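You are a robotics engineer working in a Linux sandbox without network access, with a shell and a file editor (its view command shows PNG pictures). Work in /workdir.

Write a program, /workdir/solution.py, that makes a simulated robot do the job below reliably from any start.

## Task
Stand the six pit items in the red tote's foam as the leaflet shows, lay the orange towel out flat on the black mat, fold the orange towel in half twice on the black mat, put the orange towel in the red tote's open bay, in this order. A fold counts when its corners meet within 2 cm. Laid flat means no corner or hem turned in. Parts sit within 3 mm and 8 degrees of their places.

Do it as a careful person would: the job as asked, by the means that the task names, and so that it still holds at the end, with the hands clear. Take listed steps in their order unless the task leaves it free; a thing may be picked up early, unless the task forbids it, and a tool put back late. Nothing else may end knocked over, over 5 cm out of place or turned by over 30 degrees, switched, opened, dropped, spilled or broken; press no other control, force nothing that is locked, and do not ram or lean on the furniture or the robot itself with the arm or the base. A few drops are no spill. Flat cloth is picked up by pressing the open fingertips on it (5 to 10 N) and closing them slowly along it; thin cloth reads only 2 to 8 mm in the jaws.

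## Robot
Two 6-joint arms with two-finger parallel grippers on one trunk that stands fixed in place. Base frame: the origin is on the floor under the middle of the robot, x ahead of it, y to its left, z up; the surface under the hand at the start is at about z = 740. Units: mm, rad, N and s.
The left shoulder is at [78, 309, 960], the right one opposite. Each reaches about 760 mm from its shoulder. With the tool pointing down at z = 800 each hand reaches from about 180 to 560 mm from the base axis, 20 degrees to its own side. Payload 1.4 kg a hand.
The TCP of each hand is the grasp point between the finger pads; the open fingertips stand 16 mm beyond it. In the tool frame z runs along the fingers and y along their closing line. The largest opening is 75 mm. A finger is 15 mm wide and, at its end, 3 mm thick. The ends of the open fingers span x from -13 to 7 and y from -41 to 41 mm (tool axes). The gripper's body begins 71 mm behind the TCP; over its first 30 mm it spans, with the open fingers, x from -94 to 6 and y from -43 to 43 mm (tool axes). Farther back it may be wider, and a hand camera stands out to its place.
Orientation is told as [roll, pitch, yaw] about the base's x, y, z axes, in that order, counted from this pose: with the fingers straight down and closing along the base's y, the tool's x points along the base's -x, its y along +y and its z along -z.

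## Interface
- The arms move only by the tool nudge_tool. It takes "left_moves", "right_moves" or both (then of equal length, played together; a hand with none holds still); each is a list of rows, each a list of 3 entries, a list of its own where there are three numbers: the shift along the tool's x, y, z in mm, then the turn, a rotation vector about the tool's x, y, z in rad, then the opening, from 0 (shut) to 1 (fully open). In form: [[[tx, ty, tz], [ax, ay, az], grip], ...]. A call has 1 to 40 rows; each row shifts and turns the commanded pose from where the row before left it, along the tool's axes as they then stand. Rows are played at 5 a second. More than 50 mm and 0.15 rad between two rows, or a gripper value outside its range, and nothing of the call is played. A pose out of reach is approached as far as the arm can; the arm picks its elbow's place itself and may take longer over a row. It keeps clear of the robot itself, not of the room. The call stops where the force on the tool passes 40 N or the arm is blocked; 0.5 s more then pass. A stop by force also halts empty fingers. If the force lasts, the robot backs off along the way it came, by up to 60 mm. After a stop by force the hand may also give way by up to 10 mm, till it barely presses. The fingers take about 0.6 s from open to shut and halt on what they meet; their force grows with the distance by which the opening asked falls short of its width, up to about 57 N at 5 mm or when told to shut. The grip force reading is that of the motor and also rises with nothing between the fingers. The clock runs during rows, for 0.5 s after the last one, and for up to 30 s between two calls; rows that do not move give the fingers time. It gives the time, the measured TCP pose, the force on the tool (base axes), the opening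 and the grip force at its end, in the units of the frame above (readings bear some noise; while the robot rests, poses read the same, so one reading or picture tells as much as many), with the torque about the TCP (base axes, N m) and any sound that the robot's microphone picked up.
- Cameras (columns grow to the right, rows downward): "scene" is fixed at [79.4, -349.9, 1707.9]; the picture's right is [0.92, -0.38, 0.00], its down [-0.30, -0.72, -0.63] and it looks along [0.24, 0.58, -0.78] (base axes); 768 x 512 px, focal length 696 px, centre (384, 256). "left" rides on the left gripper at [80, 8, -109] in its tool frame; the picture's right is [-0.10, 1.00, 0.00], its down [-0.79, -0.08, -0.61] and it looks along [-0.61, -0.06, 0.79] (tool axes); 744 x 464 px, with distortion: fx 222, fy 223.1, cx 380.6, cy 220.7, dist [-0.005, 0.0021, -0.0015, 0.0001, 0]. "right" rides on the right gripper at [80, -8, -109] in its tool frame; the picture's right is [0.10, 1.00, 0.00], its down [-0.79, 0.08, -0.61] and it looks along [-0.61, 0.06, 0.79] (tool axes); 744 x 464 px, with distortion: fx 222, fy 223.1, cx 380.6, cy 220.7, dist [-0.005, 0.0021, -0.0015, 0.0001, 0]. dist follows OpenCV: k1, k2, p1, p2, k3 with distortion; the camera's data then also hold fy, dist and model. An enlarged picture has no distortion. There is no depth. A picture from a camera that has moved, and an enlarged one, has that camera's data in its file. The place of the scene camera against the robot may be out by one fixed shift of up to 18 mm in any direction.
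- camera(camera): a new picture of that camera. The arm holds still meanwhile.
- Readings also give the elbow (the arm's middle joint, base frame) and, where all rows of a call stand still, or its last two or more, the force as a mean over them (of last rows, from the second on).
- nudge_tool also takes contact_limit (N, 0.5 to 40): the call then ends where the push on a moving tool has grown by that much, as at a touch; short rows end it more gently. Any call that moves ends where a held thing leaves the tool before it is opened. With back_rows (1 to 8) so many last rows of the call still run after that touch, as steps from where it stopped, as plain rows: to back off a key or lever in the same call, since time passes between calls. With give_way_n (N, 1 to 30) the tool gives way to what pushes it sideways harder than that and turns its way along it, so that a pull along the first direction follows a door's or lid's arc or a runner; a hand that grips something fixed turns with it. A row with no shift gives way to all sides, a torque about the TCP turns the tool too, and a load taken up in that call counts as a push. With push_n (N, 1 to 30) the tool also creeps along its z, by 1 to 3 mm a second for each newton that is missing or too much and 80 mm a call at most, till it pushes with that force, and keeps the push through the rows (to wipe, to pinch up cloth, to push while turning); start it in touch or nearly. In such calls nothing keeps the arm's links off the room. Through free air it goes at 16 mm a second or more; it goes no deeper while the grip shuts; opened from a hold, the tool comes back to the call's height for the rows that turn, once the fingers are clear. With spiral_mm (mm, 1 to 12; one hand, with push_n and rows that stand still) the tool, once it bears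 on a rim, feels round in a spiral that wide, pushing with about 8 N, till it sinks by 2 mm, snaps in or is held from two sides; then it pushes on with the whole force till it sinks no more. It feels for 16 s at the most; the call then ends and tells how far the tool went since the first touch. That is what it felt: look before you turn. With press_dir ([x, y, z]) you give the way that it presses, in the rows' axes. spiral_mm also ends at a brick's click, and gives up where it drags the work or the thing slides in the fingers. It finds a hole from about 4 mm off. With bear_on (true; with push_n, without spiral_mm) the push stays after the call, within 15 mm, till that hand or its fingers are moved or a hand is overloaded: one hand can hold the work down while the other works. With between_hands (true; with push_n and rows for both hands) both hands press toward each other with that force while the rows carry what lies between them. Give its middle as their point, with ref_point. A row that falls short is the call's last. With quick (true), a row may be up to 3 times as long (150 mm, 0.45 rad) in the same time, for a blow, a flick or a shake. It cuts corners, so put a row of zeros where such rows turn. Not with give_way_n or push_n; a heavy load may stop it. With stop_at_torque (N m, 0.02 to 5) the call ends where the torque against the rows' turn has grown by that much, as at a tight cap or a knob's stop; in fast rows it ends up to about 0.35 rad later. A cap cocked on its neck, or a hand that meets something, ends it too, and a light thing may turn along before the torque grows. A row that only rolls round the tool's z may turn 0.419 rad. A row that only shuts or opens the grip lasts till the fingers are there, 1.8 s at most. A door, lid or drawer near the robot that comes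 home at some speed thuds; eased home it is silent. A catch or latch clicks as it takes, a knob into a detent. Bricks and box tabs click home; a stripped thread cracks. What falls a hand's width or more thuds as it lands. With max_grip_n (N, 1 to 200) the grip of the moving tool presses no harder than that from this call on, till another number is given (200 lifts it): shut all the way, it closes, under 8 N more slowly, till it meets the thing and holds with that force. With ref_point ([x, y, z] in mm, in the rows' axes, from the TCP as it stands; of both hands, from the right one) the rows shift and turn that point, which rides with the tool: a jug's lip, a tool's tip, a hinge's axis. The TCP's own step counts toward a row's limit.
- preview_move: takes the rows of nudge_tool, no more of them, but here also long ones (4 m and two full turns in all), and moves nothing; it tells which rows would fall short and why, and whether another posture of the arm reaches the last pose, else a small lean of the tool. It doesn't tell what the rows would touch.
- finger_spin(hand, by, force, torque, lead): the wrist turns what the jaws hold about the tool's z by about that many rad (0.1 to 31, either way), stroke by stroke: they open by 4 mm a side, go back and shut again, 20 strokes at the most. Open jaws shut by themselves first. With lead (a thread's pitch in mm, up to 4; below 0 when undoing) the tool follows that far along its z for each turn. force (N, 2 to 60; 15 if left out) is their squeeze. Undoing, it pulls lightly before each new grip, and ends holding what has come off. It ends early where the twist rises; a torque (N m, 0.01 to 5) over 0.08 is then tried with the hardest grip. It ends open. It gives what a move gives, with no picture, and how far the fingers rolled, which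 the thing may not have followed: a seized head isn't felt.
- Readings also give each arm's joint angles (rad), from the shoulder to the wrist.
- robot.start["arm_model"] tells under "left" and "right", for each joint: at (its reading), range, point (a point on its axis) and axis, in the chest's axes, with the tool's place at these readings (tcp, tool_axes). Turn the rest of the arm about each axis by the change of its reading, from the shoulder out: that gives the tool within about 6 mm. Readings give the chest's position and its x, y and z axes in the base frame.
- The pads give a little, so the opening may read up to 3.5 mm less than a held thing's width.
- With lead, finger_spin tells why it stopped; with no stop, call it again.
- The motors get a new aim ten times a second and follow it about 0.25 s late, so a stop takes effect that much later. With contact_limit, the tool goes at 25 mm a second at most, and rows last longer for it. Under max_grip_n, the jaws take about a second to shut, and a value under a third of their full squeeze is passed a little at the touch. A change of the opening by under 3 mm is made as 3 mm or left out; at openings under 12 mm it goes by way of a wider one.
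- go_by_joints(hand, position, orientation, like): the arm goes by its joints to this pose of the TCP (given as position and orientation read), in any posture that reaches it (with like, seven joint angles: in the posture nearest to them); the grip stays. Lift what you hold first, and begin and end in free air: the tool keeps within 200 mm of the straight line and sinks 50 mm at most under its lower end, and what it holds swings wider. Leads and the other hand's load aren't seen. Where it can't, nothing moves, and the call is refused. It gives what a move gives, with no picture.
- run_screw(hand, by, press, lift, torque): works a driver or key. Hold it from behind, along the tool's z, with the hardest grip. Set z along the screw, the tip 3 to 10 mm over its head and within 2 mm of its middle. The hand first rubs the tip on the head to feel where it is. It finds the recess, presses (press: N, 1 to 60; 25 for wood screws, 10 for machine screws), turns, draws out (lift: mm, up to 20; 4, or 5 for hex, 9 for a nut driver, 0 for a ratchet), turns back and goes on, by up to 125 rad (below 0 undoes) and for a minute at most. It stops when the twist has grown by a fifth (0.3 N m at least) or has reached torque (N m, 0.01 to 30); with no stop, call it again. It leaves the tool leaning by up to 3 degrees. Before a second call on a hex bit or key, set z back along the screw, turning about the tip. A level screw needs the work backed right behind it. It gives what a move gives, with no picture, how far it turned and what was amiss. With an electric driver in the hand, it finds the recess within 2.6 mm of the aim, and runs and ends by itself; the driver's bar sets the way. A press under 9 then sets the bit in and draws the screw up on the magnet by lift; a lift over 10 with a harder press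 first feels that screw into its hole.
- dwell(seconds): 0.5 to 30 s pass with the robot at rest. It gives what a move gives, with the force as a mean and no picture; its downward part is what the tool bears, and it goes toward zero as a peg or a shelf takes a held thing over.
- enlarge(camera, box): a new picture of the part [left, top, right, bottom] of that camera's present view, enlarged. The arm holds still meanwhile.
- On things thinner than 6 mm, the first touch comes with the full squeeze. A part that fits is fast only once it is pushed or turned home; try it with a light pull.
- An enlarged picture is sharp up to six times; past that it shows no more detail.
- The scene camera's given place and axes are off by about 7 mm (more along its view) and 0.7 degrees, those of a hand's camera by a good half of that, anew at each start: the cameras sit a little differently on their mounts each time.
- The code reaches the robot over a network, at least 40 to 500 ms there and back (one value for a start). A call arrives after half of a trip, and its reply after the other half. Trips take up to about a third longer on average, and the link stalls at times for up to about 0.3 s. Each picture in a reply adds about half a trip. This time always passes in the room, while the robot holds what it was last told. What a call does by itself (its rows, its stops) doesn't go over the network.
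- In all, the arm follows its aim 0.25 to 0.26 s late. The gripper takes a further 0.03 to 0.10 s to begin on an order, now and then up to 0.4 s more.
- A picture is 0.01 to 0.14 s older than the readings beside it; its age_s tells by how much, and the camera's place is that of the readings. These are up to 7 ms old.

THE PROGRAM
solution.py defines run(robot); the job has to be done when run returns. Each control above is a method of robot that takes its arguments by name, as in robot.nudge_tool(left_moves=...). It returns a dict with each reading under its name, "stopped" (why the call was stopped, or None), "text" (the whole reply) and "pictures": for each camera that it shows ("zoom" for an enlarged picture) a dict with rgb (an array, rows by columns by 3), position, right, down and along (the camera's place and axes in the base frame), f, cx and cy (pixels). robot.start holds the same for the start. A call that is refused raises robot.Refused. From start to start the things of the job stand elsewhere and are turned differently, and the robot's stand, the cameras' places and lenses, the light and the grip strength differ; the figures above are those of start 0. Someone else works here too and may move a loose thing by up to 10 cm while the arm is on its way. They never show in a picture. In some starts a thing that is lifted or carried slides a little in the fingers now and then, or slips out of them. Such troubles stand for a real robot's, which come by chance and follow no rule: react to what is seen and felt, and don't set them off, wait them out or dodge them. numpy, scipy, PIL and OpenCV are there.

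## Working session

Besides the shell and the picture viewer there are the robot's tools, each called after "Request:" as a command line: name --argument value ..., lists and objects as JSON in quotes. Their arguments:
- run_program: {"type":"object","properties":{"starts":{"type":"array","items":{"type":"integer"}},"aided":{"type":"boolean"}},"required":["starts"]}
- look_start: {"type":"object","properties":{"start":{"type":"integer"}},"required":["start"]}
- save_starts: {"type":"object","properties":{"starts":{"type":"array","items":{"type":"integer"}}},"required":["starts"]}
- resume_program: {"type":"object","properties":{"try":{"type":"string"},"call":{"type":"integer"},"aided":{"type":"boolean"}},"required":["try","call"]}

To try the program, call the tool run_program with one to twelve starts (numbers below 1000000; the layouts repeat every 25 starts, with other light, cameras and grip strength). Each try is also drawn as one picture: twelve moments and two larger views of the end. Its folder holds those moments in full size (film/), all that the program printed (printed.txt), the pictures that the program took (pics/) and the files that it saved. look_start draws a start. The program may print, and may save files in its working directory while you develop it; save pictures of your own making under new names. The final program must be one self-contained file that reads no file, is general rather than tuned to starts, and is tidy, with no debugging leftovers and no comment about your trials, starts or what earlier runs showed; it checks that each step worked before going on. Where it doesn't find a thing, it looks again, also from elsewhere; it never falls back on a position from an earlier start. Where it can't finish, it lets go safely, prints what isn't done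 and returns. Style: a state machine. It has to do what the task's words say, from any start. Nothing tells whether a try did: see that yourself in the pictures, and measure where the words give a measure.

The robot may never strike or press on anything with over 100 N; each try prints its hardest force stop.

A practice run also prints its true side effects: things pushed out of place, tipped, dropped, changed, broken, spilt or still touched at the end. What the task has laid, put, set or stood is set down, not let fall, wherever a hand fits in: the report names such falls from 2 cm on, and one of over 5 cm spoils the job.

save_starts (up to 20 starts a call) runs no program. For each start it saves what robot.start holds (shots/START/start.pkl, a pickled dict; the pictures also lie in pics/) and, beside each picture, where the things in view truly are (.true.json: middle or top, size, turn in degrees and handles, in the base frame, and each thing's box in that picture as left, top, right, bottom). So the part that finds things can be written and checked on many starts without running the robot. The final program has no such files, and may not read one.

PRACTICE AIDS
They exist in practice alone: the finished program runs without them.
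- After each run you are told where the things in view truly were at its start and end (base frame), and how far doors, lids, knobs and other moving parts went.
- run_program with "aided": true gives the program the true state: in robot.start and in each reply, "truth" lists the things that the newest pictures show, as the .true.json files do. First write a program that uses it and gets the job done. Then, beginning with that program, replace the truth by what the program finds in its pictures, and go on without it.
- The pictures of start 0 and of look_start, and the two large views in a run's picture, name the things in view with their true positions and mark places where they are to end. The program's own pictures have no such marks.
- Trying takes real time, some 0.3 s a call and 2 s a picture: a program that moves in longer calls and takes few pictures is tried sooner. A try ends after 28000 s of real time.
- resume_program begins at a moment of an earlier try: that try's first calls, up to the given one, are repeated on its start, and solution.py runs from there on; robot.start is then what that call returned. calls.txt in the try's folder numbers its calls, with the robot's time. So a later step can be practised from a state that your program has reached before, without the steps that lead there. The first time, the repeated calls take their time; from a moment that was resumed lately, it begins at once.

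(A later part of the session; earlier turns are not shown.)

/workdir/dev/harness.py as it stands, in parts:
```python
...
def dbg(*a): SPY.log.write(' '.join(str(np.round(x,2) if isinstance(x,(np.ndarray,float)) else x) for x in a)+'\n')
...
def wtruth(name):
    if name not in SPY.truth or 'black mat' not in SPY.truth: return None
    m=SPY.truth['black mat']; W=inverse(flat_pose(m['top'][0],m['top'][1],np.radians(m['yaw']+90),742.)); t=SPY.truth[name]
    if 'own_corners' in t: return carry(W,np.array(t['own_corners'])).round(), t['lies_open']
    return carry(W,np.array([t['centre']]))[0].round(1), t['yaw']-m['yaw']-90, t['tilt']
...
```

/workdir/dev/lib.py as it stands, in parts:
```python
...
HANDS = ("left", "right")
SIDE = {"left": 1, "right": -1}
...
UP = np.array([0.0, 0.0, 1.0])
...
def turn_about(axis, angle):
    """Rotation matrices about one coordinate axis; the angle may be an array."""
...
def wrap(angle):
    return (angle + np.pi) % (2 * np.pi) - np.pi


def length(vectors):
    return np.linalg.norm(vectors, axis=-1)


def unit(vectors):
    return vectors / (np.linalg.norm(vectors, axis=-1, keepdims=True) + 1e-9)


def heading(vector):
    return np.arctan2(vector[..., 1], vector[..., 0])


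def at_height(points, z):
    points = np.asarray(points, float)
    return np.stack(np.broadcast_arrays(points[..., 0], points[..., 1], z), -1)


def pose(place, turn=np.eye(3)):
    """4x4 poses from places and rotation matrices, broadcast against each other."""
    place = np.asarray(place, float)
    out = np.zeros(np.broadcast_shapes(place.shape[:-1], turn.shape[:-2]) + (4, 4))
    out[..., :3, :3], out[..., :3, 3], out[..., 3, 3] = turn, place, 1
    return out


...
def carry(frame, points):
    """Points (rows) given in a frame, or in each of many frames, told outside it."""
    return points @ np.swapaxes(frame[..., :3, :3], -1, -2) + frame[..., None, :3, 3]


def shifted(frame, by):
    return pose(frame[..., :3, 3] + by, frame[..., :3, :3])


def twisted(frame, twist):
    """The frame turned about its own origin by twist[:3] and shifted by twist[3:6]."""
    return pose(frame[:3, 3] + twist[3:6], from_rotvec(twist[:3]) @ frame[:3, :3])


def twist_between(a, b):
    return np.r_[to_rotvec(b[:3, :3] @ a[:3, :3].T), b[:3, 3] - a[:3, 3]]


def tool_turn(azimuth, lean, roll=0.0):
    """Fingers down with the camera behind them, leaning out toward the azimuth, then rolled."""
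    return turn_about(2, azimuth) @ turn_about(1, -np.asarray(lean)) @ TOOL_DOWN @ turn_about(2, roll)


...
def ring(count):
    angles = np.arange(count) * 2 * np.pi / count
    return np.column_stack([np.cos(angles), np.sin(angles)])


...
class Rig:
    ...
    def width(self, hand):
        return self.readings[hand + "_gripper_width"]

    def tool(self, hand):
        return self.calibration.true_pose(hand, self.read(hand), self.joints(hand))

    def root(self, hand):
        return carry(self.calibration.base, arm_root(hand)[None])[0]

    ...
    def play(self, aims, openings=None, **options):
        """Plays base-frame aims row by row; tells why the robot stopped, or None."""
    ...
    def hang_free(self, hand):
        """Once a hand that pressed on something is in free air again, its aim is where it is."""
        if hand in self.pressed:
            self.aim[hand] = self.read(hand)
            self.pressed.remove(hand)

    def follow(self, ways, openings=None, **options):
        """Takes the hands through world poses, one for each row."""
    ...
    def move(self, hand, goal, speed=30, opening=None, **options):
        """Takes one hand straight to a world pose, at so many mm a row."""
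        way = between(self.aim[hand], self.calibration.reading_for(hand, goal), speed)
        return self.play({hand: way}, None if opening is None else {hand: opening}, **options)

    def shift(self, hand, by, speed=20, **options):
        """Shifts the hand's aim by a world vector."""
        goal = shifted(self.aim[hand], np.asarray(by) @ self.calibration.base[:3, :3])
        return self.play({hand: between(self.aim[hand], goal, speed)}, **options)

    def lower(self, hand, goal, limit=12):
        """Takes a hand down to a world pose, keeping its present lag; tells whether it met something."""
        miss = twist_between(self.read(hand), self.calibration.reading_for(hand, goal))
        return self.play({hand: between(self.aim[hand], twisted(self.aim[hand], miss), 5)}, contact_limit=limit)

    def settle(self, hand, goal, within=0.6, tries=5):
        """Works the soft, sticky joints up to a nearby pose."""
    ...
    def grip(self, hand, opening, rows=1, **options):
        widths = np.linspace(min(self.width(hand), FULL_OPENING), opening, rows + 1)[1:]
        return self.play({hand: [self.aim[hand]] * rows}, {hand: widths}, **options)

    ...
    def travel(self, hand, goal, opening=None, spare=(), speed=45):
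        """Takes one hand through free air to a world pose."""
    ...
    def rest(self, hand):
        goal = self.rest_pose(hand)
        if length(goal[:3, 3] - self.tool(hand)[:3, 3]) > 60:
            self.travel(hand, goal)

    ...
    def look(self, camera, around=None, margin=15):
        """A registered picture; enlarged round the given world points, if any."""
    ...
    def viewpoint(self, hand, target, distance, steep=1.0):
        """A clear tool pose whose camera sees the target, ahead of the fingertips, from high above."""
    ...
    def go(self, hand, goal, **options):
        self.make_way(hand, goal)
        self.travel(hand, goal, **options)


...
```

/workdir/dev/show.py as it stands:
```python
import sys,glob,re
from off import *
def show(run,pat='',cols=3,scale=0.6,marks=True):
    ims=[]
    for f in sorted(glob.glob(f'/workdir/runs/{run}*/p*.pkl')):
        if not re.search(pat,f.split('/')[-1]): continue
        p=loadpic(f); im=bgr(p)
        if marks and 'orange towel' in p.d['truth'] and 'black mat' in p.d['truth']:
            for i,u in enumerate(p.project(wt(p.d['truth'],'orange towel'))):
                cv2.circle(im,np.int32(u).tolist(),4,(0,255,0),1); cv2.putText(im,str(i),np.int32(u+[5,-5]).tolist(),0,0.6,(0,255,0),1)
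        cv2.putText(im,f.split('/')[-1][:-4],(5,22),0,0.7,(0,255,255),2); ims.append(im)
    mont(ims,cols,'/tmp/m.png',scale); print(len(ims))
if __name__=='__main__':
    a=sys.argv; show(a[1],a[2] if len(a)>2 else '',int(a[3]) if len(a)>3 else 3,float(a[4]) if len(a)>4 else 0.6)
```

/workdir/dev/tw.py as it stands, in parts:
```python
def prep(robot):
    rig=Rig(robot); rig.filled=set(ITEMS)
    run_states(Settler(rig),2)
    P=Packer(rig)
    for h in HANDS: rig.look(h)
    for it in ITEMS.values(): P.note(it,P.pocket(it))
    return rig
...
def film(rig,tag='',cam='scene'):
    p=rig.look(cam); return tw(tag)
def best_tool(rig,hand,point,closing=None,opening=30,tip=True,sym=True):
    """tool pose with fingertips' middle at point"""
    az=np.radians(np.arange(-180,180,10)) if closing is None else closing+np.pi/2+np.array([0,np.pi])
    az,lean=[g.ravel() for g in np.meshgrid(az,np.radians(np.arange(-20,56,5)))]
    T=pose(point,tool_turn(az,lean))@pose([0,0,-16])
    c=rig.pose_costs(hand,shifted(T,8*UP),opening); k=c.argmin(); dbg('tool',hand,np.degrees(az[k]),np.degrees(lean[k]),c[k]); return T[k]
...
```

Request:
resume_program --try "015_start2" --call 273 --aided true

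```text
start 2: the program ran to its end; ended at 619 s after 53 calls; force stops 0; side effects: none; picture: runs/016_start2/film.png
truly, at the start (base frame, mm): yellow oil bottle middle [331.0, 49.0, 781.0], turned -98.0 degrees; blue cleaner bottle middle [533.0, 77.0, 778.0], turned 140.0 degrees; clear wheel tube middle [435.0, 94.0, 766.0], turned -50.0 degrees; green battery tin middle [536.0, 157.0, 759.0], turned -40.0 degrees; purple step gauge middle [372.0, 60.0, 756.0], turned -88.0 degrees; pink grease pot middle [284.0, -58.0, 759.0], turned 54.0 degrees; orange towel middle [460.0, 268.0, 768.0], its own corners [[373.0, 310.0, 745.0], [477.0, 198.0, 745.0], [396.0, 250.0, 769.0], [551.0, 367.0, 746.0]], 22% lying open; black mat top [435.0, 160.0, 742.0], turned -90.0 degrees; red tote's open bay top [471.0, -230.0, 744.0], turned -90.0 degrees; red tote middle [425.0, -230.0, 754.0], turned -90.0 degrees
truly, at the end (base frame, mm): yellow oil bottle middle [303.0, -137.0, 793.0], turned -127.0 degrees; blue cleaner bottle middle [303.0, -187.0, 790.0], turned 108.0 degrees; clear wheel tube middle [302.0, -241.0, 778.0], turned -66.0 degrees; green battery tin middle [303.0, -307.0, 771.0], turned 90.0 degrees; purple step gauge middle [345.0, -194.0, 768.0], turned -90.0 degrees; pink grease pot middle [344.0, -288.0, 771.0], turned 54.0 degrees; orange towel middle [384.0, 100.0, 755.0], its own corners [[478.0, 268.0, 746.0], [396.0, 28.0, 745.0], [293.0, 26.0, 745.0], [505.0, 237.0, 745.0]], 39% lying open; black mat top [435.0, 160.0, 742.0], turned -90.0 degrees; red tote's open bay top [469.0, -229.0, 744.0], turned -90.0 degrees; black motor box middle [340.0, -470.0, 758.0], turned 7.0 degrees; yellow wheel box middle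 [348.0, -545.0, 755.0], turned -4.0 degrees; red tote middle [423.0, -229.0, 754.0], turned -90.0 degrees; shipping label middle [508.0, -505.0, 815.0], turned -90.0 degrees; white shell box middle [395.0, -630.0, 774.0], turned 0.0 degrees; label feeder middle [546.0, -505.0, 777.0], turned -90.0 degrees
real 143 s
```

```bash
cd /workdir; grep -v "camera=\|fix " runs/016_start2/log.txt | sed 's/press_dir=\[[^]]*\]//' | cut -c1-200; cd dev; python3 show.py 016 'p01[0-9]|p0[2-9]' 4 0.5
```

```text
TOWEL start [[43, 107, 5], [-39, -132, 3], [-148, -138, 3], [70, 75, 5]] 0.38 sides [ 42. 253. 109. 305.] diag [311. 234.]
tool left -10.0 0.0 0.0
  [9] nudge_tool lx6 p[494.5, 230.4, 829.7] F[-5.1, 1.2, 1.1] w29.5 g0.1  t=540.4 real=1.5  
  [11] nudge_tool lx6 p[498.0, 229.2, 790.1] F[0.0, 1.1, 1.7] w29.5 g0.0  t=543.5 real=1.6  
  [12] nudge_tool lx2 p[495.5, 230.0, 781.1] F[1.0, 0.0, 1.2] w29.5 g0.0  t=544.9 real=0.8  
  [13] nudge_tool lx6 p[492.0, 230.1, 763.9] F[-0.2, -0.1, 0.2] w29.5 g0.0 contact_limit=6 t=547.0 real=3.5 stopped in row 5 (left hand): the force on the tool changed by as much as was asked; the com
tip [54.47 69.94  7.32]
  [14] nudge_tool lx9 p[495.4, 230.2, 760.3] F[-3.7, 0.2, 7.0] w0.0 g33.8 push_n=6  max_grip_n=200 t=550.5 real=7.8  
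tip [58.02 69.98  3.7 ] width 0.0
  [16] nudge_tool lx3 p[488.2, 231.8, 790.3] F[2.9, -0.6, -1.9] w0.0 g33.6  t=553.0 real=4.3  
TOWEL 100 [[43, 108, 4], [-39, -132, 3], [-145, -136, 3], [70, 77, 3]] 0.39 sides [ 41. 254. 106. 303.] diag [308. 236.]
tool right 50.0 0.0 0.0
  [18] nudge_tool rx14 p[291.6, 12.3, 811.0] F[-1.4, -1.9, 0.3] w29.7 g0.1  t=557.7 real=2.5  
  [20] nudge_tool rx4 p[301.8, 12.0, 790.7] F[-1.2, -1.4, 0.8] w29.7 g0.1  t=560.5 real=2.8  
  [21] nudge_tool rx2 p[301.2, 6.7, 780.9] F[0.3, 0.6, 0.5] w29.7 g0.1  t=561.8 real=3.5  
  [22] nudge_tool rx6 p[304.2, 7.4, 771.3] F[0.7, 0.7, 1.5] w29.7 g0.0 contact_limit=6 t=564.3 real=5.8 stopped in row 6 (right hand): the force on the tool changed by as much as was asked; the comman
tip [-133.88 -145.13   13.53]
  [23] nudge_tool rx9 p[305.6, 8.9, 764.0] F[-0.3, 0.5, 7.0] w0.0 g32.8 push_n=6  max_grip_n=200 t=568.3 real=12.4  
tip [-132.29 -143.35    6.38] width 0.0
  [25] nudge_tool rx3 p[302.8, 4.4, 800.0] F[-0.3, -1.3, -1.9] w0.0 g32.8  t=570.9 real=5.0  
TOWEL 100 [[43, 108, 4], [-39, -132, 3], [-142, -134, 3], [70, 77, 3]] 0.39 sides [ 41. 254. 103. 299.] diag [305. 236.]
  [27] nudge_tool lx18 p[442.1, 266.9, 1116.0] F[-0.1, -0.2, -0.5] w0.0 g33.4 rx18 p[440.7, -13.2, 1116.0] F[4.9, 5.0, 3.8] w0.0 g33.1  t=576.8 real=5.1  
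apart 275.87
TOWEL up [[43, 108, 4], [-39, -132, 3], [-142, -134, 3], [70, 77, 3]] 0.39 sides [ 41. 254. 103. 299.] diag [305. 236.]
  [29] nudge_tool lx3 p[442.0, 287.8, 1117.6] F[3.4, -1.7, 1.4] w0.0 g33.9 rx3 p[442.3, -33.6, 1116.3] F[1.9, 3.6, 2.2] w0.0 g33.2  t=579.4 real=2.5  
apart 317.6
TOWEL 160 [[43, 108, 4], [-39, -132, 3], [-142, -134, 3], [70, 77, 3]] 0.39 sides [ 41. 254. 103. 299.] diag [305. 236.]
  [31] nudge_tool lx3 p[441.8, 307.9, 1118.6] F[0.1, -0.7, -0.8] w0.0 g33.3 rx3 p[441.6, -53.5, 1116.0] F[-0.5, 0.5, -0.6] w0.0 g33.4  t=582.0 real=1.2  
apart 358.03
TOWEL 180 [[43, 108, 4], [-39, -132, 3], [-142, -134, 3], [70, 77, 3]] 0.39 sides [ 41. 254. 103. 299.] diag [305. 236.]
  [33] nudge_tool lx3 p[440.9, 327.8, 1118.7] F[0.6, -0.8, -0.9] w0.0 g33.3 rx3 p[440.9, -73.0, 1116.7] F[1.9, 3.2, 2.4] w0.0 g33.0  t=584.6 real=1.2  
apart 397.78
TOWEL 200 [[43, 108, 4], [-39, -132, 3], [-142, -134, 3], [70, 77, 3]] 0.39 sides [ 41. 254. 103. 299.] diag [305. 236.]
  [35] nudge_tool lx3 p[439.8, 342.8, 1122.1] F[-3.7, -1.5, -4.5] w0.0 g33.5 rx3 p[441.5, -87.5, 1116.6] F[2.5, 2.6, 3.8] w0.0 g33.4  t=587.2 real=1.2  
apart 427.5
TOWEL 215 [[43, 108, 4], [-39, -132, 3], [-142, -134, 3], [70, 77, 3]] 0.39 sides [ 41. 254. 103. 299.] diag [305. 236.]
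  [39] nudge_tool lx8 p[564.8, 329.1, 1074.0] F[-2.1, 0.1, -0.7] w0.0 g33.3 rx8 p[568.5, -75.3, 1073.3] F[-4.6, -2.4, -2.6] w0.0 g32.9  t=592.4 real=1.7  
apart 400.18
TOWEL far [[43, 108, 4], [-39, -132, 3], [-142, -134, 3], [70, 77, 3]] 0.39 sides [ 41. 254. 103. 299.] diag [305. 236.]
  [41] nudge_tool lx6 p[539.7, 329.1, 978.8] F[4.5, 0.7, 1.0] w0.0 g34.1 rx6 p[542.2, -76.1, 978.6] F[5.1, 3.0, 1.6] w0.0 g33.5  t=595.5 real=2.3  
apart 401.51
TOWEL far [[43, 108, 4], [-39, -132, 3], [-142, -134, 3], [70, 77, 3]] 0.39 sides [ 41. 254. 103. 299.] diag [305. 236.]
  [43] nudge_tool lx20 p[310.8, 329.4, 778.4] F[0.7, -0.9, 1.7] w0.0 g33.2 rx20 p[310.7, -71.5, 782.1] F[0.7, -0.5, 2.4] w0.0 g33.3  t=601.6 real=5.3  
apart 396.9
TOWEL near [[43, 108, 4], [-39, -132, 3], [-142, -134, 3], [70, 77, 3]] 0.39 sides [ 41. 254. 103. 299.] diag [305. 236.]
  [45] nudge_tool lx2 p[308.7, 329.5, 776.9] F[-0.6, -0.5, 0.3] w40.0 g0.2  t=604.3 real=2.0  
  [46] nudge_tool lx6 p[305.7, 328.9, 872.7] F[1.3, 0.2, -2.0] w40.0 g0.1  t=606.5 real=1.7  
  [47] nudge_tool rx2 p[309.7, -71.7, 781.0] F[0.3, -1.2, 0.1] w40.0 g0.1  t=608.4 real=1.5  
  [48] nudge_tool rx6 p[306.2, -74.4, 874.2] F[0.5, -0.9, -2.2] w40.0 g0.2  t=610.6 real=1.5  
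TOWEL free [[43, 108, 4], [-39, -132, 3], [-142, -134, 3], [70, 77, 3]] 0.39 sides [ 41. 254. 103. 299.] diag [305. 236.]
  [50] nudge_tool rx10 p[200.8, -378.1, 995.2] F[1.9, 0.0, 0.3] w40.0 g0.0  t=614.5 real=2.5  
  [51] nudge_tool lx6 p[372.1, 155.4, 964.3] F[-4.6, 1.2, -1.3] w75.0 g0.0  t=616.9 real=2.0  
19
```

View /tmp/m.png

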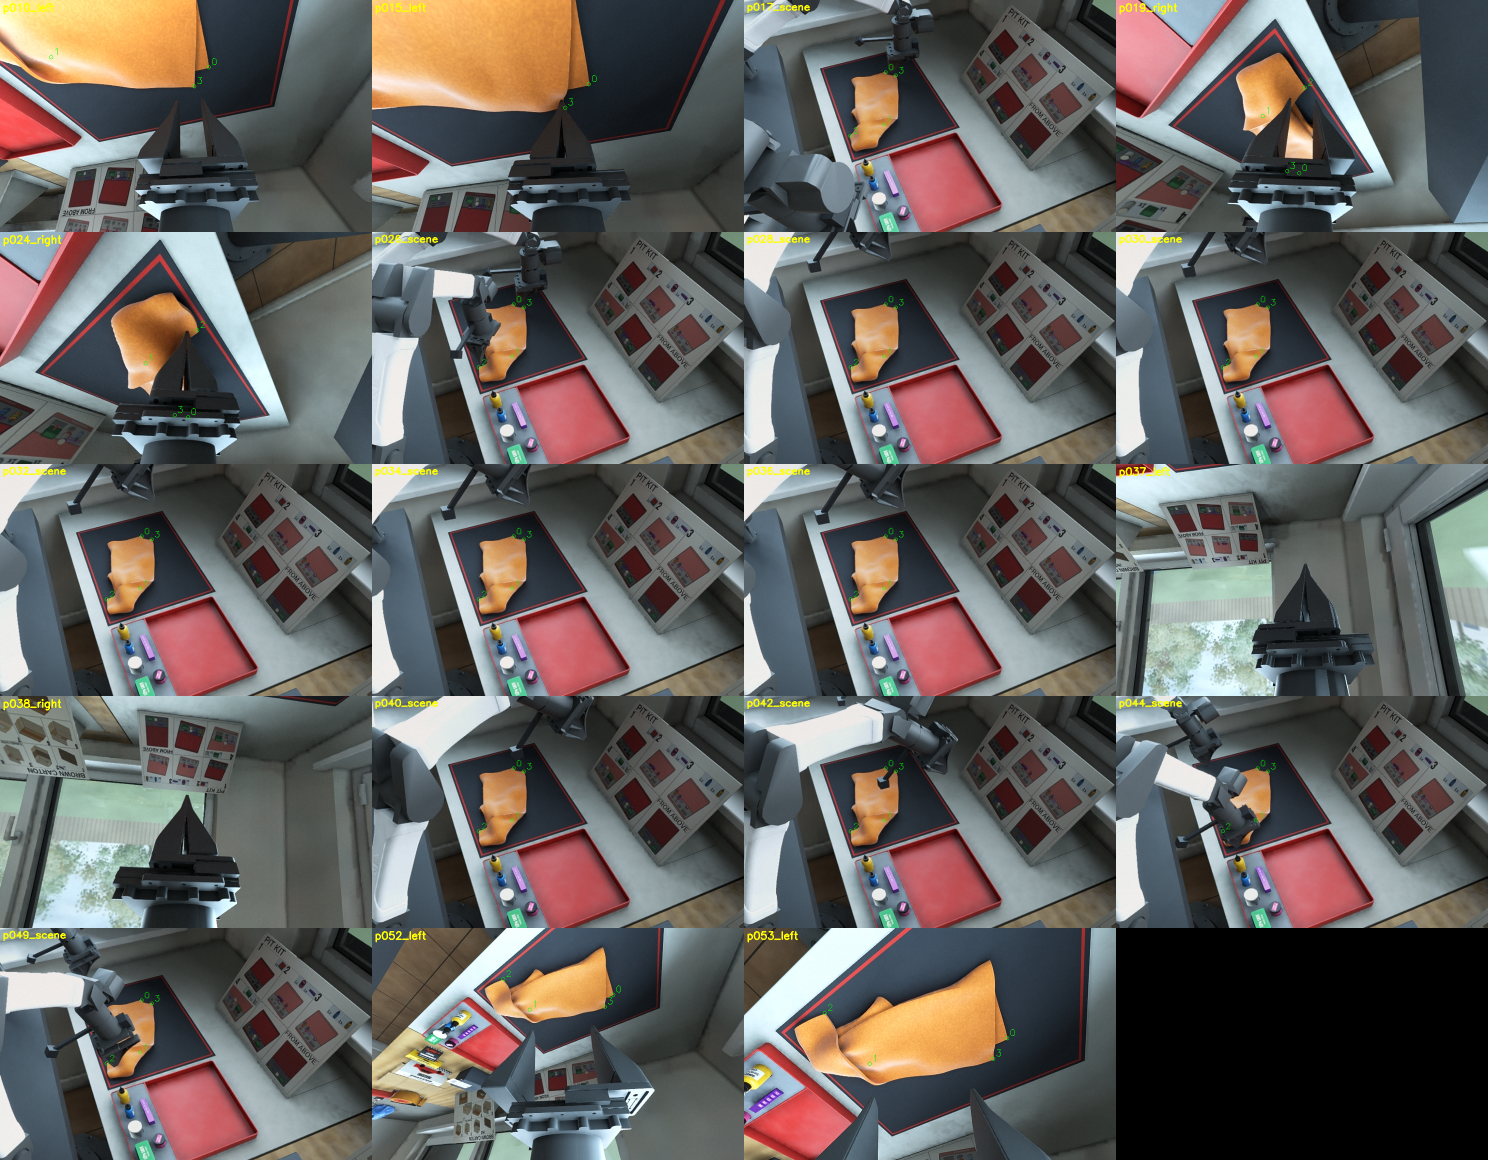

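```bash
cd /workdir/dev && cat >> tw.py <<'E'
def tip(rig,h): return carry(rig.tool(h),np.array([[0,0,16.]]))[0]
def trial(rig,h,k,u,inb,ang,opening,push,rows,watch=None,lean=0.,roll=0.,back=True):
    c=wtruth('orange towel')[0][k]; p=at_height(c+inb*u,0.)
    az=heading(u)+np.radians(ang)+np.pi/2; r=heading(p-rig.root(h)); flip=abs(wrap(az-r))>np.pi/2; az+=np.pi*flip
    T=pose(p,tool_turn(az,lean)@turn_about(0,roll*(-1 if flip else 1)))@pose([0,0,-16])
    rig.hang_free(h); rig.move(h,shifted(T,35*UP),opening=opening); rig.look(h)
    rig.settle(h,shifted(T,25*UP),within=3,tries=2)
    rig.lower(h,shifted(T,-6*UP),limit=5); t0=tip(rig,h)
    rig.play({h:[rig.aim[h]]*(rows+1)},{h:np.linspace(opening,0,rows+1)},push_n=push,press_dir=(-rig.tool(h)[2,:3]).tolist(),max_grip_n=200)
    t1=tip(rig,h); w=rig.width(h)
    if watch: rig.look(watch,t1+np.array([[40,40,0],[-40,-40,40]]),margin=3)
    rig.shift(h,65*UP,speed=15); rig.look(h); t2=tip(rig,h); c2=wtruth('orange towel')[0][k]
    if watch: rig.look(watch,t1+np.array([[40,40,0],[-40,-40,60]]),margin=3)
    dbg('TRIAL',k,'inb',inb,'ang',ang,'open',opening,'push',push,'rows',rows,'lean',lean,'roll',roll,'| miss',(t1-p).round(),'z0',t0[2],'w',w,rig.width(h),'corner-tip',(c2-t2).round(),'z',t2[2])
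    if rig.width(h)>1 and back:
        rig.hang_free(h); rig.move(h,shifted(T,12*UP),speed=10); rig.grip(h,opening,rows=3); rig.shift(h,50*UP); rig.look(h)
E
cat > e7.py <<'E'
@harness
def run(robot):
    rig=prep(robot); c=film(rig,'start'); m=c.mean(0)
    u=unit(np.array([-.86,-.5,0]))
    rig.go('right',pose([40,-90,90],tool_turn(0.9,0.7)),opening=75)
    rig.go('left',pose(c[3]+90*UP,tool_turn(0,0)),opening=75); rig.look('left'); rig.look('right')
    for a in [(45,0,70,8,12),(12,0,50,8,10),(35,90,50,8,10),(25,90,70,8,12),(30,45,45,8,10),(20,0,70,5,6)]:
        trial(rig,'left',3,u,*a,watch='right')
E
cd ..; python3 dev/build.py dev/tw.py dev/e7.py
```

```text
(no output)
```

Request:
resume_program --try "015_start2" --call 273 --aided true

```text
start 2: the program ran to its end; ended at 689 s after 86 calls; force stops 0; side effects: none; picture: runs/017_start2/film.png
truly, at the start (base frame, mm): yellow oil bottle middle [331.0, 49.0, 781.0], turned -98.0 degrees; blue cleaner bottle middle [533.0, 77.0, 778.0], turned 140.0 degrees; clear wheel tube middle [435.0, 94.0, 766.0], turned -50.0 degrees; green battery tin middle [536.0, 157.0, 759.0], turned -40.0 degrees; purple step gauge middle [372.0, 60.0, 756.0], turned -88.0 degrees; pink grease pot middle [284.0, -58.0, 759.0], turned 54.0 degrees; orange towel middle [460.0, 268.0, 768.0], its own corners [[373.0, 310.0, 745.0], [477.0, 198.0, 745.0], [396.0, 250.0, 769.0], [551.0, 367.0, 746.0]], 22% lying open; black mat top [435.0, 160.0, 742.0], turned -90.0 degrees; red tote's open bay top [471.0, -230.0, 744.0], turned -90.0 degrees; red tote middle [425.0, -230.0, 754.0], turned -90.0 degrees
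truly, at the end (base frame, mm): yellow oil bottle middle [303.0, -137.0, 793.0], turned -127.0 degrees; blue cleaner bottle middle [303.0, -187.0, 790.0], turned 108.0 degrees; clear wheel tube middle [302.0, -241.0, 778.0], turned -66.0 degrees; green battery tin middle [303.0, -307.0, 771.0], turned 90.0 degrees; purple step gauge middle [345.0, -194.0, 768.0], turned -90.0 degrees; pink grease pot middle [344.0, -288.0, 771.0], turned 54.0 degrees; orange towel middle [423.0, 125.0, 754.0], its own corners [[548.0, 267.0, 745.0], [412.0, 47.0, 745.0], [320.0, 64.0, 745.0], [570.0, 236.0, 745.0]], 39% lying open; black mat top [435.0, 160.0, 742.0], turned -90.0 degrees; red tote's open bay top [469.0, -229.0, 744.0], turned -90.0 degrees; black motor box middle [340.0, -470.0, 758.0], turned 7.0 degrees; yellow wheel box middle [348.0, -545.0, 755.0], turned -4.0 degrees; red tote middle [423.0, -229.0, 754.0], turned -90.0 degrees; shipping label middle [508.0, -505.0, 815.0], turned -90.0 degrees; white shell box middle [395.0, -630.0, 774.0], turned 0.0 degrees; pit kit leaflet middle [797.0, -78.0, 873.0], turned -89.0 degrees; label feeder middle [546.0, -505.0, 777.0], turned -90.0 degrees
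real 342 s
```

```bash
cd /workdir; grep "TRIAL\|Error\|Failed" runs/017_start2/log.txt | cut -c1-200; cd dev; python3 show.py 017 'p0(1[4-9]|[2-9].)_right|p1.._right' 4 0.5
```

```text
TRIAL 3 inb 45 ang 0 open 70 push 8 rows 12 lean 0.0 roll 0.0 | miss [ 4. -2.  4.] z0 8.69 w 7.3 7.0 corner-tip [ 16.  12. -20.] z 36.04
TRIAL 3 inb 12 ang 0 open 50 push 8 rows 10 lean 0.0 roll 0.0 | miss [-4.  1. 10.] z0 10.99 w 12.5 6.6 corner-tip [ 25.   4. -16.] z 60.52
TRIAL 3 inb 35 ang 90 open 50 push 8 rows 10 lean 0.0 roll 0.0 | miss [ 1. -1.  9.] z0 13.44 w 4.4 0.0 corner-tip [ 42.  17. -55.] z 60.29
TRIAL 3 inb 25 ang 90 open 70 push 8 rows 12 lean 0.0 roll 0.0 | miss [ 8. -1.  3.] z0 36.06 w 0.0 0.0 corner-tip [ 18.   9. -39.] z 42.82
TRIAL 3 inb 30 ang 45 open 45 push 8 rows 10 lean 0.0 roll 0.0 | miss [-2.  3.  4.] z0 7.26 w 5.9 5.7 corner-tip [ 26.   5. -13.] z 16.12
TRIAL 3 inb 20 ang 0 open 70 push 5 rows 6 lean 0.0 roll 0.0 | miss [-1. -0.  5.] z0 25.44 w 0.0 0.0 corner-tip [ 17.  12. -78.] z 80.57
13
```

View /tmp/m.png

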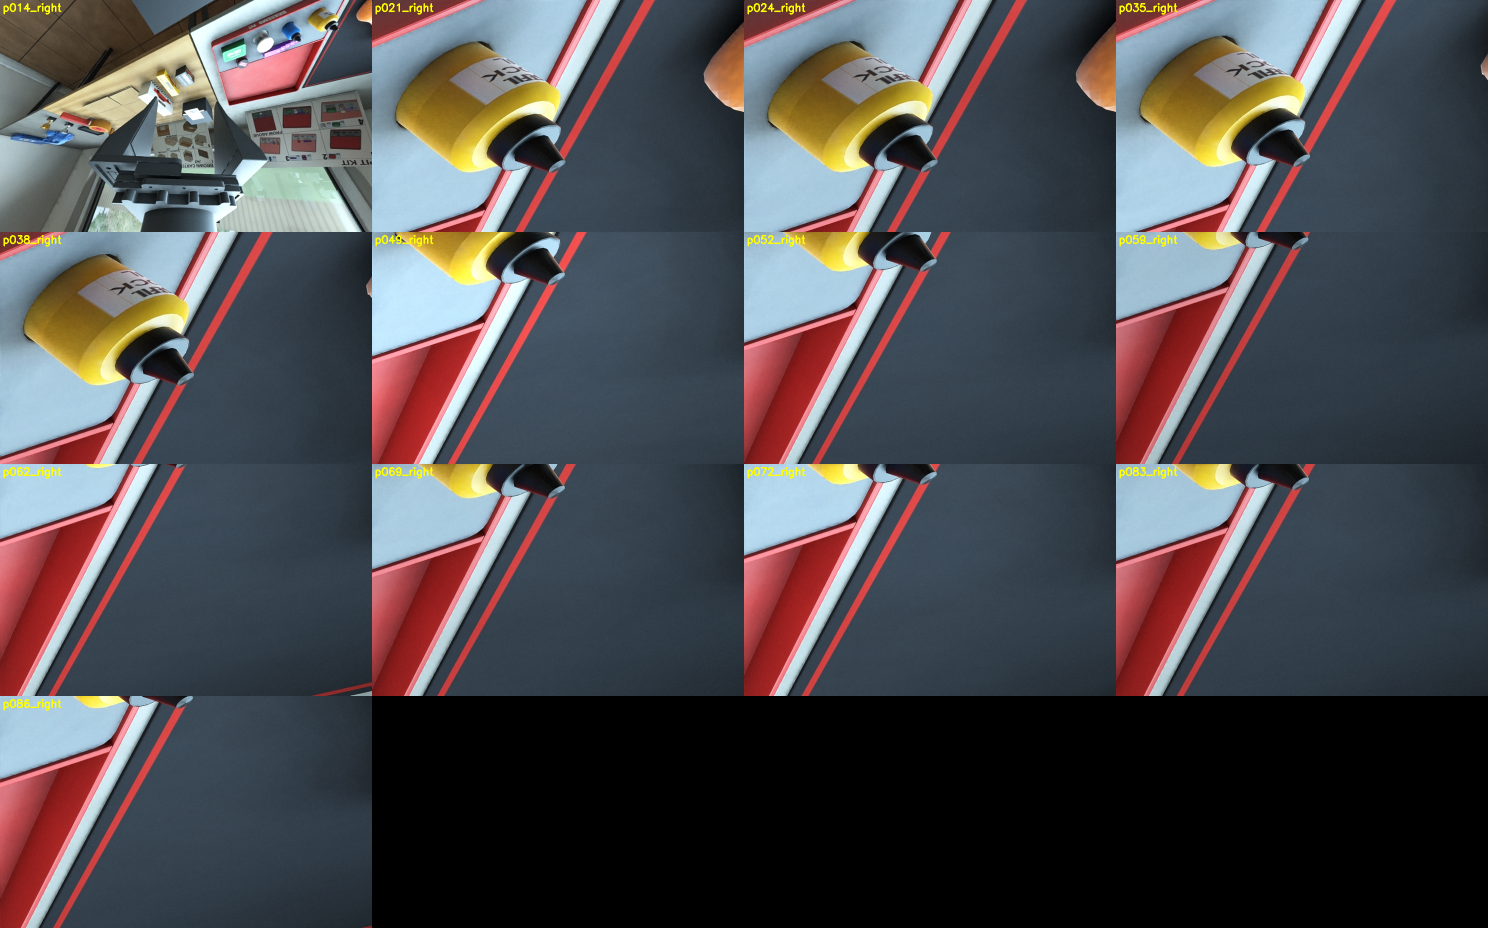

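```bash
cd /workdir; grep -v "camera=\|fix " runs/017_start2/log.txt | sed 's/press_dir=\[[^]]*\]//' | cut -c1-150 | sed -n '5,48p'; cd dev; python3 show.py 017 'p0(1[5-9]|[2-9].)_left' 5 0.42
```

```text
  [12] nudge_tool lx11 p[509.9, 232.7, 839.0] F[-3.2, 0.3, 0.1] w75.0 g0.0  t=552.8 real=2.5  
  [15] nudge_tool lx9 p[467.3, 211.8, 788.5] F[1.7, -1.1, -0.3] w70.0 g0.0  t=557.4 real=3.3  
  [17] nudge_tool lx2 p[469.8, 209.7, 787.3] F[3.0, -1.2, 0.5] w70.0 g0.2  t=559.6 real=1.7  
  [18] nudge_tool lx2 p[467.3, 210.5, 782.4] F[2.7, -0.3, 0.1] w70.0 g0.1  t=561.1 real=1.6  
  [19] nudge_tool lx7 p[471.9, 209.1, 766.5] F[0.7, 0.9, 1.2] w70.0 g0.1 contact_limit=5 t=564.0 real=5.9 stopped in row 7 (left hand): the force on t
  [20] nudge_tool lx13 p[471.7, 208.0, 762.2] F[-3.0, 0.4, 11.2] w7.3 g24.6 push_n=8  max_grip_n=200 t=575.0 real=42.8  
  [22] nudge_tool lx5 p[467.7, 209.4, 793.8] F[0.1, 0.1, -1.7] w7.0 g23.6  t=578.0 real=9.2  
TRIAL 3 inb 45 ang 0 open 70 push 8 rows 12 lean 0.0 roll 0.0 | miss [ 4. -2.  4.] z0 8.69 w 7.3 7.0 corner-tip [ 16.  12. -20.] z 36.04
  [25] nudge_tool lx3 p[475.2, 207.3, 785.1] F[0.3, -0.2, 1.2] w7.0 g23.6  t=581.2 real=6.2  
  [26] nudge_tool lx3 p[473.9, 207.3, 781.4] F[-0.4, 0.1, 0.2] w69.5 g0.0  t=583.1 real=6.3  
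  [27] nudge_tool lx3 p[468.9, 209.8, 820.8] F[0.0, 0.4, -1.0] w69.5 g0.0  t=584.7 real=3.3  
  [29] nudge_tool lx2 p[502.1, 225.3, 804.2] F[-8.4, 0.5, 1.1] w49.5 g0.0  t=587.0 real=1.3  
  [31] nudge_tool lx4 p[499.4, 224.9, 787.8] F[-1.9, 1.0, 1.2] w49.5 g0.0  t=589.7 real=2.7  
  [32] nudge_tool lx2 p[496.0, 224.8, 781.2] F[-0.4, -0.3, 0.8] w49.5 g0.1  t=591.1 real=3.5  
  [33] nudge_tool lx6 p[493.0, 226.0, 768.2] F[-0.4, 0.1, -0.7] w49.5 g0.0 contact_limit=5 t=593.2 real=5.0 stopped in row 5 (left hand): the force on
  [34] nudge_tool lx11 p[492.2, 226.5, 766.8] F[-1.9, 1.5, 2.0] w12.5 g0.6 push_n=8  max_grip_n=200 t=602.4 real=23.7 stopped in row 9 (left hand): th
  [36] nudge_tool lx5 p[489.2, 227.9, 818.5] F[3.1, -1.6, -1.8] w6.6 g14.2  t=605.4 real=6.8  
TRIAL 3 inb 12 ang 0 open 50 push 8 rows 10 lean 0.0 roll 0.0 | miss [-4.  1. 10.] z0 10.99 w 12.5 6.6 corner-tip [ 25.   4. -16.] z 60.52
  [39] nudge_tool lx5 p[503.7, 223.2, 786.1] F[-1.3, -0.6, 0.6] w6.6 g13.6  t=609.2 real=6.5  
  [40] nudge_tool lx3 p[503.9, 222.9, 784.3] F[0.4, -0.3, 0.5] w49.5 g0.0  t=611.5 real=4.3  
  [41] nudge_tool lx3 p[497.4, 224.5, 821.4] F[-0.3, -0.1, -1.4] w49.5 g0.1  t=613.1 real=1.3  
  [43] nudge_tool lx14 p[536.3, 210.3, 807.1] F[-7.1, 0.3, 0.4] w49.5 g0.0  t=617.8 real=3.9  
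  [45] nudge_tool lx4 p[535.5, 213.2, 788.5] F[0.3, -0.4, 1.7] w49.5 g0.0  t=620.6 real=1.7  
  [46] nudge_tool lx2 p[529.4, 214.6, 779.1] F[-4.9, 0.3, 1.0] w49.5 g0.1  t=622.0 real=1.0  
  [47] nudge_tool lx6 p[528.3, 214.7, 771.2] F[3.1, -1.0, -0.9] w49.5 g0.0 contact_limit=5 t=623.7 real=2.3 stopped in row 3 (left hand): the force on
  [48] nudge_tool lx11 p[532.3, 213.9, 766.6] F[2.9, 0.5, 0.8] w4.4 g0.1 push_n=8  max_grip_n=200 t=628.6 real=12.2 stopped in row 10 (left hand): the
  [50] nudge_tool lx5 p[528.1, 215.0, 818.1] F[-3.6, 0.4, -1.4] w0.0 g40.4  t=631.6 real=5.9  
TRIAL 3 inb 35 ang 90 open 50 push 8 rows 10 lean 0.0 roll 0.0 | miss [ 1. -1.  9.] z0 13.44 w 4.4 0.0 corner-tip [ 42.  17. -55.] z 60.29
  [53] nudge_tool lx2 p[554.1, 216.8, 805.5] F[-7.0, -0.1, 1.0] w70.4 g0.1  t=634.8 real=0.9  
  [55] nudge_tool lx4 p[546.1, 220.2, 778.7] F[-0.3, -0.7, -0.3] w70.4 g0.1  t=637.5 real=2.3  
  [56] nudge_tool lx2 p[553.2, 219.3, 793.4] F[-3.4, -0.4, 1.3] w70.4 g0.1  t=638.9 real=1.5  
  [57] nudge_tool lx9 p[554.3, 218.0, 793.8] F[-4.0, -0.3, 0.6] w70.4 g0.1 contact_limit=5 t=640.6 real=1.0 stopped in row 3 (left hand): the force on
  [58] nudge_tool lx13 p[555.3, 218.6, 760.7] F[-0.6, 0.2, 7.6] w0.0 g39.9 push_n=8  max_grip_n=200 t=646.6 real=14.0  
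  [60] nudge_tool lx5 p[554.9, 219.2, 800.6] F[-6.4, -0.4, 1.1] w0.0 g39.1  t=649.4 real=5.1  
TRIAL 3 inb 25 ang 90 open 70 push 8 rows 12 lean 0.0 roll 0.0 | miss [ 8. -1.  3.] z0 36.06 w 0.0 0.0 corner-tip [ 18.   9. -39.] z 42.82
  [63] nudge_tool lx7 p[552.8, 221.0, 800.9] F[-1.5, 0.7, -0.3] w45.3 g0.1  t=652.5 real=1.1  ["left hand out of reach, approached as far as the arm c
  [65] nudge_tool lx4 p[546.9, 210.5, 787.1] F[-0.4, 0.4, 1.6] w45.3 g0.0  t=655.3 real=1.4  
  [66] nudge_tool lx3 p[546.9, 210.4, 787.0] F[0.8, 1.1, 1.1] w45.3 g0.0  t=656.6 real=0.8  ["left hand out of reach, approached as far as the arm can
  [67] nudge_tool lx8 p[543.1, 211.8, 765.0] F[0.9, -1.0, 1.2] w45.3 g0.1 contact_limit=5 t=659.4 real=3.8 stopped in row 8 (left hand): the force on 
  [68] nudge_tool lx11 p[545.6, 213.5, 761.9] F[-2.8, -0.5, 7.9] w5.9 g34.0 push_n=8  max_grip_n=200 t=663.8 real=12.9  
  [70] nudge_tool lx5 p[542.4, 213.6, 774.2] F[-0.1, 0.5, 0.8] w5.7 g34.1  t=666.5 real=6.2  ["left hand out of reach, approached as far as the arm ca
TRIAL 3 inb 30 ang 45 open 45 push 8 rows 10 lean 0.0 roll 0.0 | miss [-2.  3.  4.] z0 7.26 w 5.9 5.7 corner-tip [ 26.   5. -13.] z 16.12
  [73] nudge_tool lx1 p[544.3, 211.6, 777.0] F[-1.0, 0.3, 0.1] w5.7 g34.0  t=669.5 real=4.5  ["left hand out of reach, approached as far as the arm ca
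  [74] nudge_tool lx3 p[541.4, 211.8, 767.1] F[-0.2, 0.9, -0.4] w44.9 g0.0  t=671.3 real=4.5  
15
```

View /tmp/m.png

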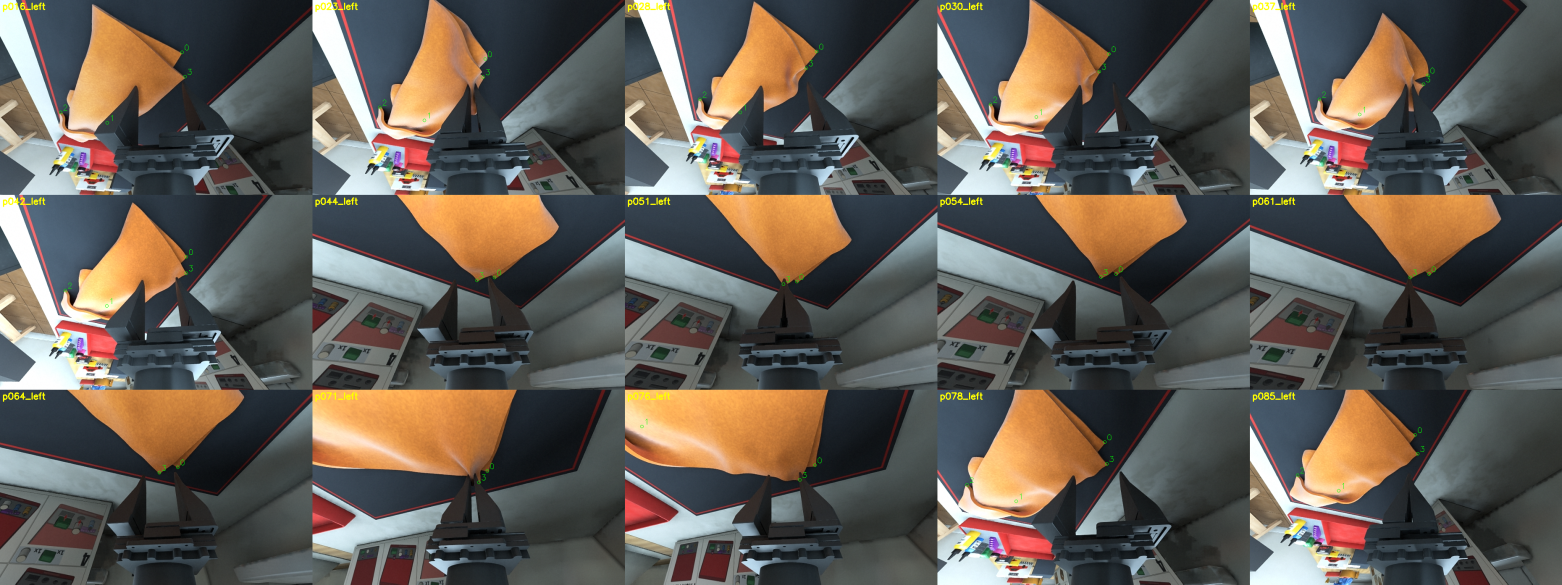

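```bash
cd /workdir; grep "\[34\]\|\[20\]\|\[63\]" runs/017_start2/log.txt | sed 's/press_dir=\[[^]]*\]//' | cut -c90-500; cd dev; cat >> tw.py <<'E'
def pinch(rig,h,T,opening=55,push=8,rows=9):
    rig.travel(h,shifted(T,50*UP),opening=opening); rig.look(h)
    rig.settle(h,shifted(T,25*UP),within=3,tries=2)
    rig.lower(h,shifted(T,-4*UP),limit=12)
    t0=tip(rig,h); a=rig.aim[h]
    s=rig.play({h:[shifted(a,-0.2*i*UP) for i in range(1,rows+3)]},{h:np.r_[opening,np.linspace(opening,0,rows+1)]},push_n=push,press_dir=(-rig.tool(h)[2,:3]).tolist(),max_grip_n=200)
    if s: rig.grip(h,0)
    dbg('PINCH',h,'z0',t0[2],'miss',tip(rig,h)-carry(T,np.array([[0,0,16.]]))[0],'width',rig.width(h),s)
def both(rig,x,y,z,half,lean,n,az=0):
    ways={}
    for h in HANDS:
        a=rig.tool(h); b=pose([x,y+SIDE[h]*half,z],tool_turn(az,lean)); t=twist_between(a,b)
        ways[h]=[twisted(a,t*(i+1)/n) for i in range(n)]
    rig.follow(ways); dbg('apart',length((rig.tool('left')-rig.tool('right'))[:3,3]))
E
cat > e6.py <<'E'
@harness
def run(robot):
    rig=prep(robot); c=film(rig,'start'); m=c.mean(0)
    u=unit(np.array([1,-.35,0]))
    T=best_tool(rig,'right',at_height(c[2]+35*u+[-5,-16,0],0.),closing=heading(u)); pinch(rig,'right',T,50); rig.look('right')
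    rig.shift('right',90*UP,speed=20); rig.hang_free('right'); c=film(rig,'100')
    u=unit(np.array([-.3,-1,0]))
    T=best_tool(rig,'left',at_height(c[3]+35*u+[-15,4,0],0.),closing=heading(u)); pinch(rig,'left',T,50); rig.look('left')
    rig.shift('left',90*UP,speed=20); rig.hang_free('left'); film(rig,'100')
    if min(rig.width(h) for h in HANDS)<1: return
    both(rig,0,-30,380,110,0.8,16); film(rig,'up')
    for half in (130,150,170,190):
        both(rig,0,-30,380,half,0.8,3); film(rig,half)
        if length((rig.tool('left')-rig.tool('right'))[:3,3])<2*half-12: break
    rig.look('left'); rig.look('right')
    half=length((rig.tool('left')-rig.tool('right'))[:3,3])/2-5
    both(rig,150,-30,350,half,1.0,8); film(rig,'far')
    both(rig,130,-30,290,half,0.9,4); film(rig,'far')
    both(rig,-130,-30,30,half,0.3,20); film(rig,'near')
    rig.play({h:[rig.aim[h]]*3 for h in HANDS},{h:[20,35,50] for h in HANDS})
    for h in HANDS: rig.shift(h,100*UP)
    c=film(rig,'free'); m=c.mean(0)
    rig.rest('right'); rig.go('left',rig.viewpoint('left',m,350),opening=75); rig.look('left'); rig.look('left',m+at_height(ring(8)*260,0.))
E
cd ..; python3 dev/build.py dev/tw.py dev/e6.py
```

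```text
_grip_n=200 t=575.0 real=42.8  
grip_n=200 t=602.4 real=23.7 stopped in row 9 (left hand): the held thing left the tool; the commanded pose is now the measured one ['stopped in row 9 (left hand): the held thing left the tool; the commanded pose is now the measured one']
1.1  ["left hand out of reach, approached as far as the arm can: row 2 (row 2: the arm can't take that pose from this posture; short by 2.0 mm and 0.052 rad)"]
```

Request:
resume_program --try "015_start2" --call 273 --aided true

```text
start 2: the program ran to its end; ended at 542 s after 9 calls; force stops 0; side effects: none; picture: runs/018_start2/film.png
truly, at the start (base frame, mm): yellow oil bottle middle [331.0, 49.0, 781.0], turned -98.0 degrees; blue cleaner bottle middle [533.0, 77.0, 778.0], turned 140.0 degrees; clear wheel tube middle [435.0, 94.0, 766.0], turned -50.0 degrees; green battery tin middle [536.0, 157.0, 759.0], turned -40.0 degrees; purple step gauge middle [372.0, 60.0, 756.0], turned -88.0 degrees; pink grease pot middle [284.0, -58.0, 759.0], turned 54.0 degrees; orange towel middle [460.0, 268.0, 768.0], its own corners [[373.0, 310.0, 745.0], [477.0, 198.0, 745.0], [396.0, 250.0, 769.0], [551.0, 367.0, 746.0]], 22% lying open; black mat top [435.0, 160.0, 742.0], turned -90.0 degrees; red tote's open bay top [471.0, -230.0, 744.0], turned -90.0 degrees; red tote middle [425.0, -230.0, 754.0], turned -90.0 degrees
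truly, at the end (base frame, mm): yellow oil bottle middle [303.0, -137.0, 793.0], turned -127.0 degrees; blue cleaner bottle middle [303.0, -187.0, 790.0], turned 108.0 degrees; clear wheel tube middle [302.0, -241.0, 778.0], turned -66.0 degrees; green battery tin middle [303.0, -307.0, 771.0], turned 90.0 degrees; purple step gauge middle [345.0, -194.0, 768.0], turned -90.0 degrees; pink grease pot middle [344.0, -288.0, 771.0], turned 54.0 degrees; orange towel middle [383.0, 100.0, 755.0], its own corners [[478.0, 267.0, 747.0], [396.0, 28.0, 745.0], [287.0, 22.0, 745.0], [505.0, 235.0, 747.0]], 38% lying open; black mat top [435.0, 160.0, 742.0], turned -90.0 degrees; red tote's open bay top [469.0, -229.0, 744.0], turned -90.0 degrees; red tote middle [423.0, -229.0, 754.0], turned -90.0 degrees; black motor box middle [340.0, -470.0, 758.0], turned 7.0 degrees; pit kit leaflet middle [797.0, -78.0, 873.0], turned -89.0 degrees
^^^^
  File "solution.py", line 1879, in pinch
    rig.travel(h,shifted(T,50*UP),opening=opening); rig.look(h)
    ~~~~~~~~~~^^^^^^^^^^^^^^^^^^^^^^^^^^^^^^^^^^^^
  File "solution.py", line 951, in travel
    self.pass_through(hand, np.concatenate([self.aim[hand][None], link_frames(hand, way[1:])[6]]), speed, opening)
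    ~~~~~~~~~~~~~~~~~^^^^^^^^^^^^^^^^^^^^^^^^^^^^^^^^^^^^^^^^^^^^^^^^^^^^^^^^^^^^^^^^^^^^^^^^^^^^^^^^^^^^^^^^^^^^^
  File "solution.py", line 989, in pass_through
    raise StepFailed(f"the {hand} arm fell short ({stopped})")
<run_path>.StepFailed: the right arm fell short (None)
real 40 s
```

```bash
cd /workdir; grep -v "camera=\|fix " runs/018_start2/log.txt | sed 's/press_dir=\[[^]]*\]//;s/nudge_tool//' | cut -c1-170; cd dev; python3 show.py 018 'p01[0-9]|p0[2-9]' 4 0.5
```

```text
TOWEL start [[43, 107, 5], [-39, -132, 3], [-148, -138, 3], [70, 75, 5]] 0.38 sides [ 42. 253. 109. 305.] diag [311. 234.]
tool right 70.71 0.0 0.03
  [9]  rx15 p[343.7, -61.6, 842.1] F[-3.8, -3.1, 0.1] w49.7 g0.1  t=541.6 real=6.9  ['right hand out of reach, approached as far as the arm can: row 13 (row 13: the arm w
Traceback (most recent call last):
  File "solution.py", line 1831, in run
    try: fn(SPY)
         ~~^^^^^
  File "solution.py", line 1898, in run
    T=best_tool(rig,'right',at_height(c[2]+35*u+[-5,-16,0],0.),closing=heading(u)); pinch(rig,'right',T,50); rig.look('right')
                                                                                    ~~~~~^^^^^^^^^^^^^^^^^^
  File "solution.py", line 1879, in pinch
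    rig.travel(h,shifted(T,50*UP),opening=opening); rig.look(h)
    ~~~~~~~~~~^^^^^^^^^^^^^^^^^^^^^^^^^^^^^^^^^^^^
  File "solution.py", line 951, in travel
    self.pass_through(hand, np.concatenate([self.aim[hand][None], link_frames(hand, way[1:])[6]]), speed, opening)
    ~~~~~~~~~~~~~~~~~^^^^^^^^^^^^^^^^^^^^^^^^^^^^^^^^^^^^^^^^^^^^^^^^^^^^^^^^^^^^^^^^^^^^^^^^^^^^^^^^^^^^^^^^^^^^^
  File "solution.py", line 989, in pass_through
    raise StepFailed(f"the {hand} arm fell short ({stopped})")
<run_path>.StepFailed: the right arm fell short (None)Traceback (most recent call last):
  File "/workdir/dev/show.py", line 14, in <module>
    a=sys.argv; show(a[1],a[2] if len(a)>2 else '',int(a[3]) if len(a)>3 else 3,float(a[4]) if len(a)>4 else 0.6)
                ~~~~^^^^^^^^^^^^^^^^^^^^^^^^^^^^^^^^^^^^^^^^^^^^^^^^^^^^^^^^^^^^^^^^^^^^^^^^^^^^^^^^^^^^^^^^^^^^^
  File "/workdir/dev/show.py", line 12, in show
    mont(ims,cols,'/tmp/m.png',scale); print(len(ims))
    ~~~~^^^^^^^^^^^^^^^^^^^^^^^^^^^^^
  File "/workdir/dev/mont.py", line 3, in mont
    h,w=ims[0].shape[:2]
        ~~~^^^
IndexError: list index out of range
```

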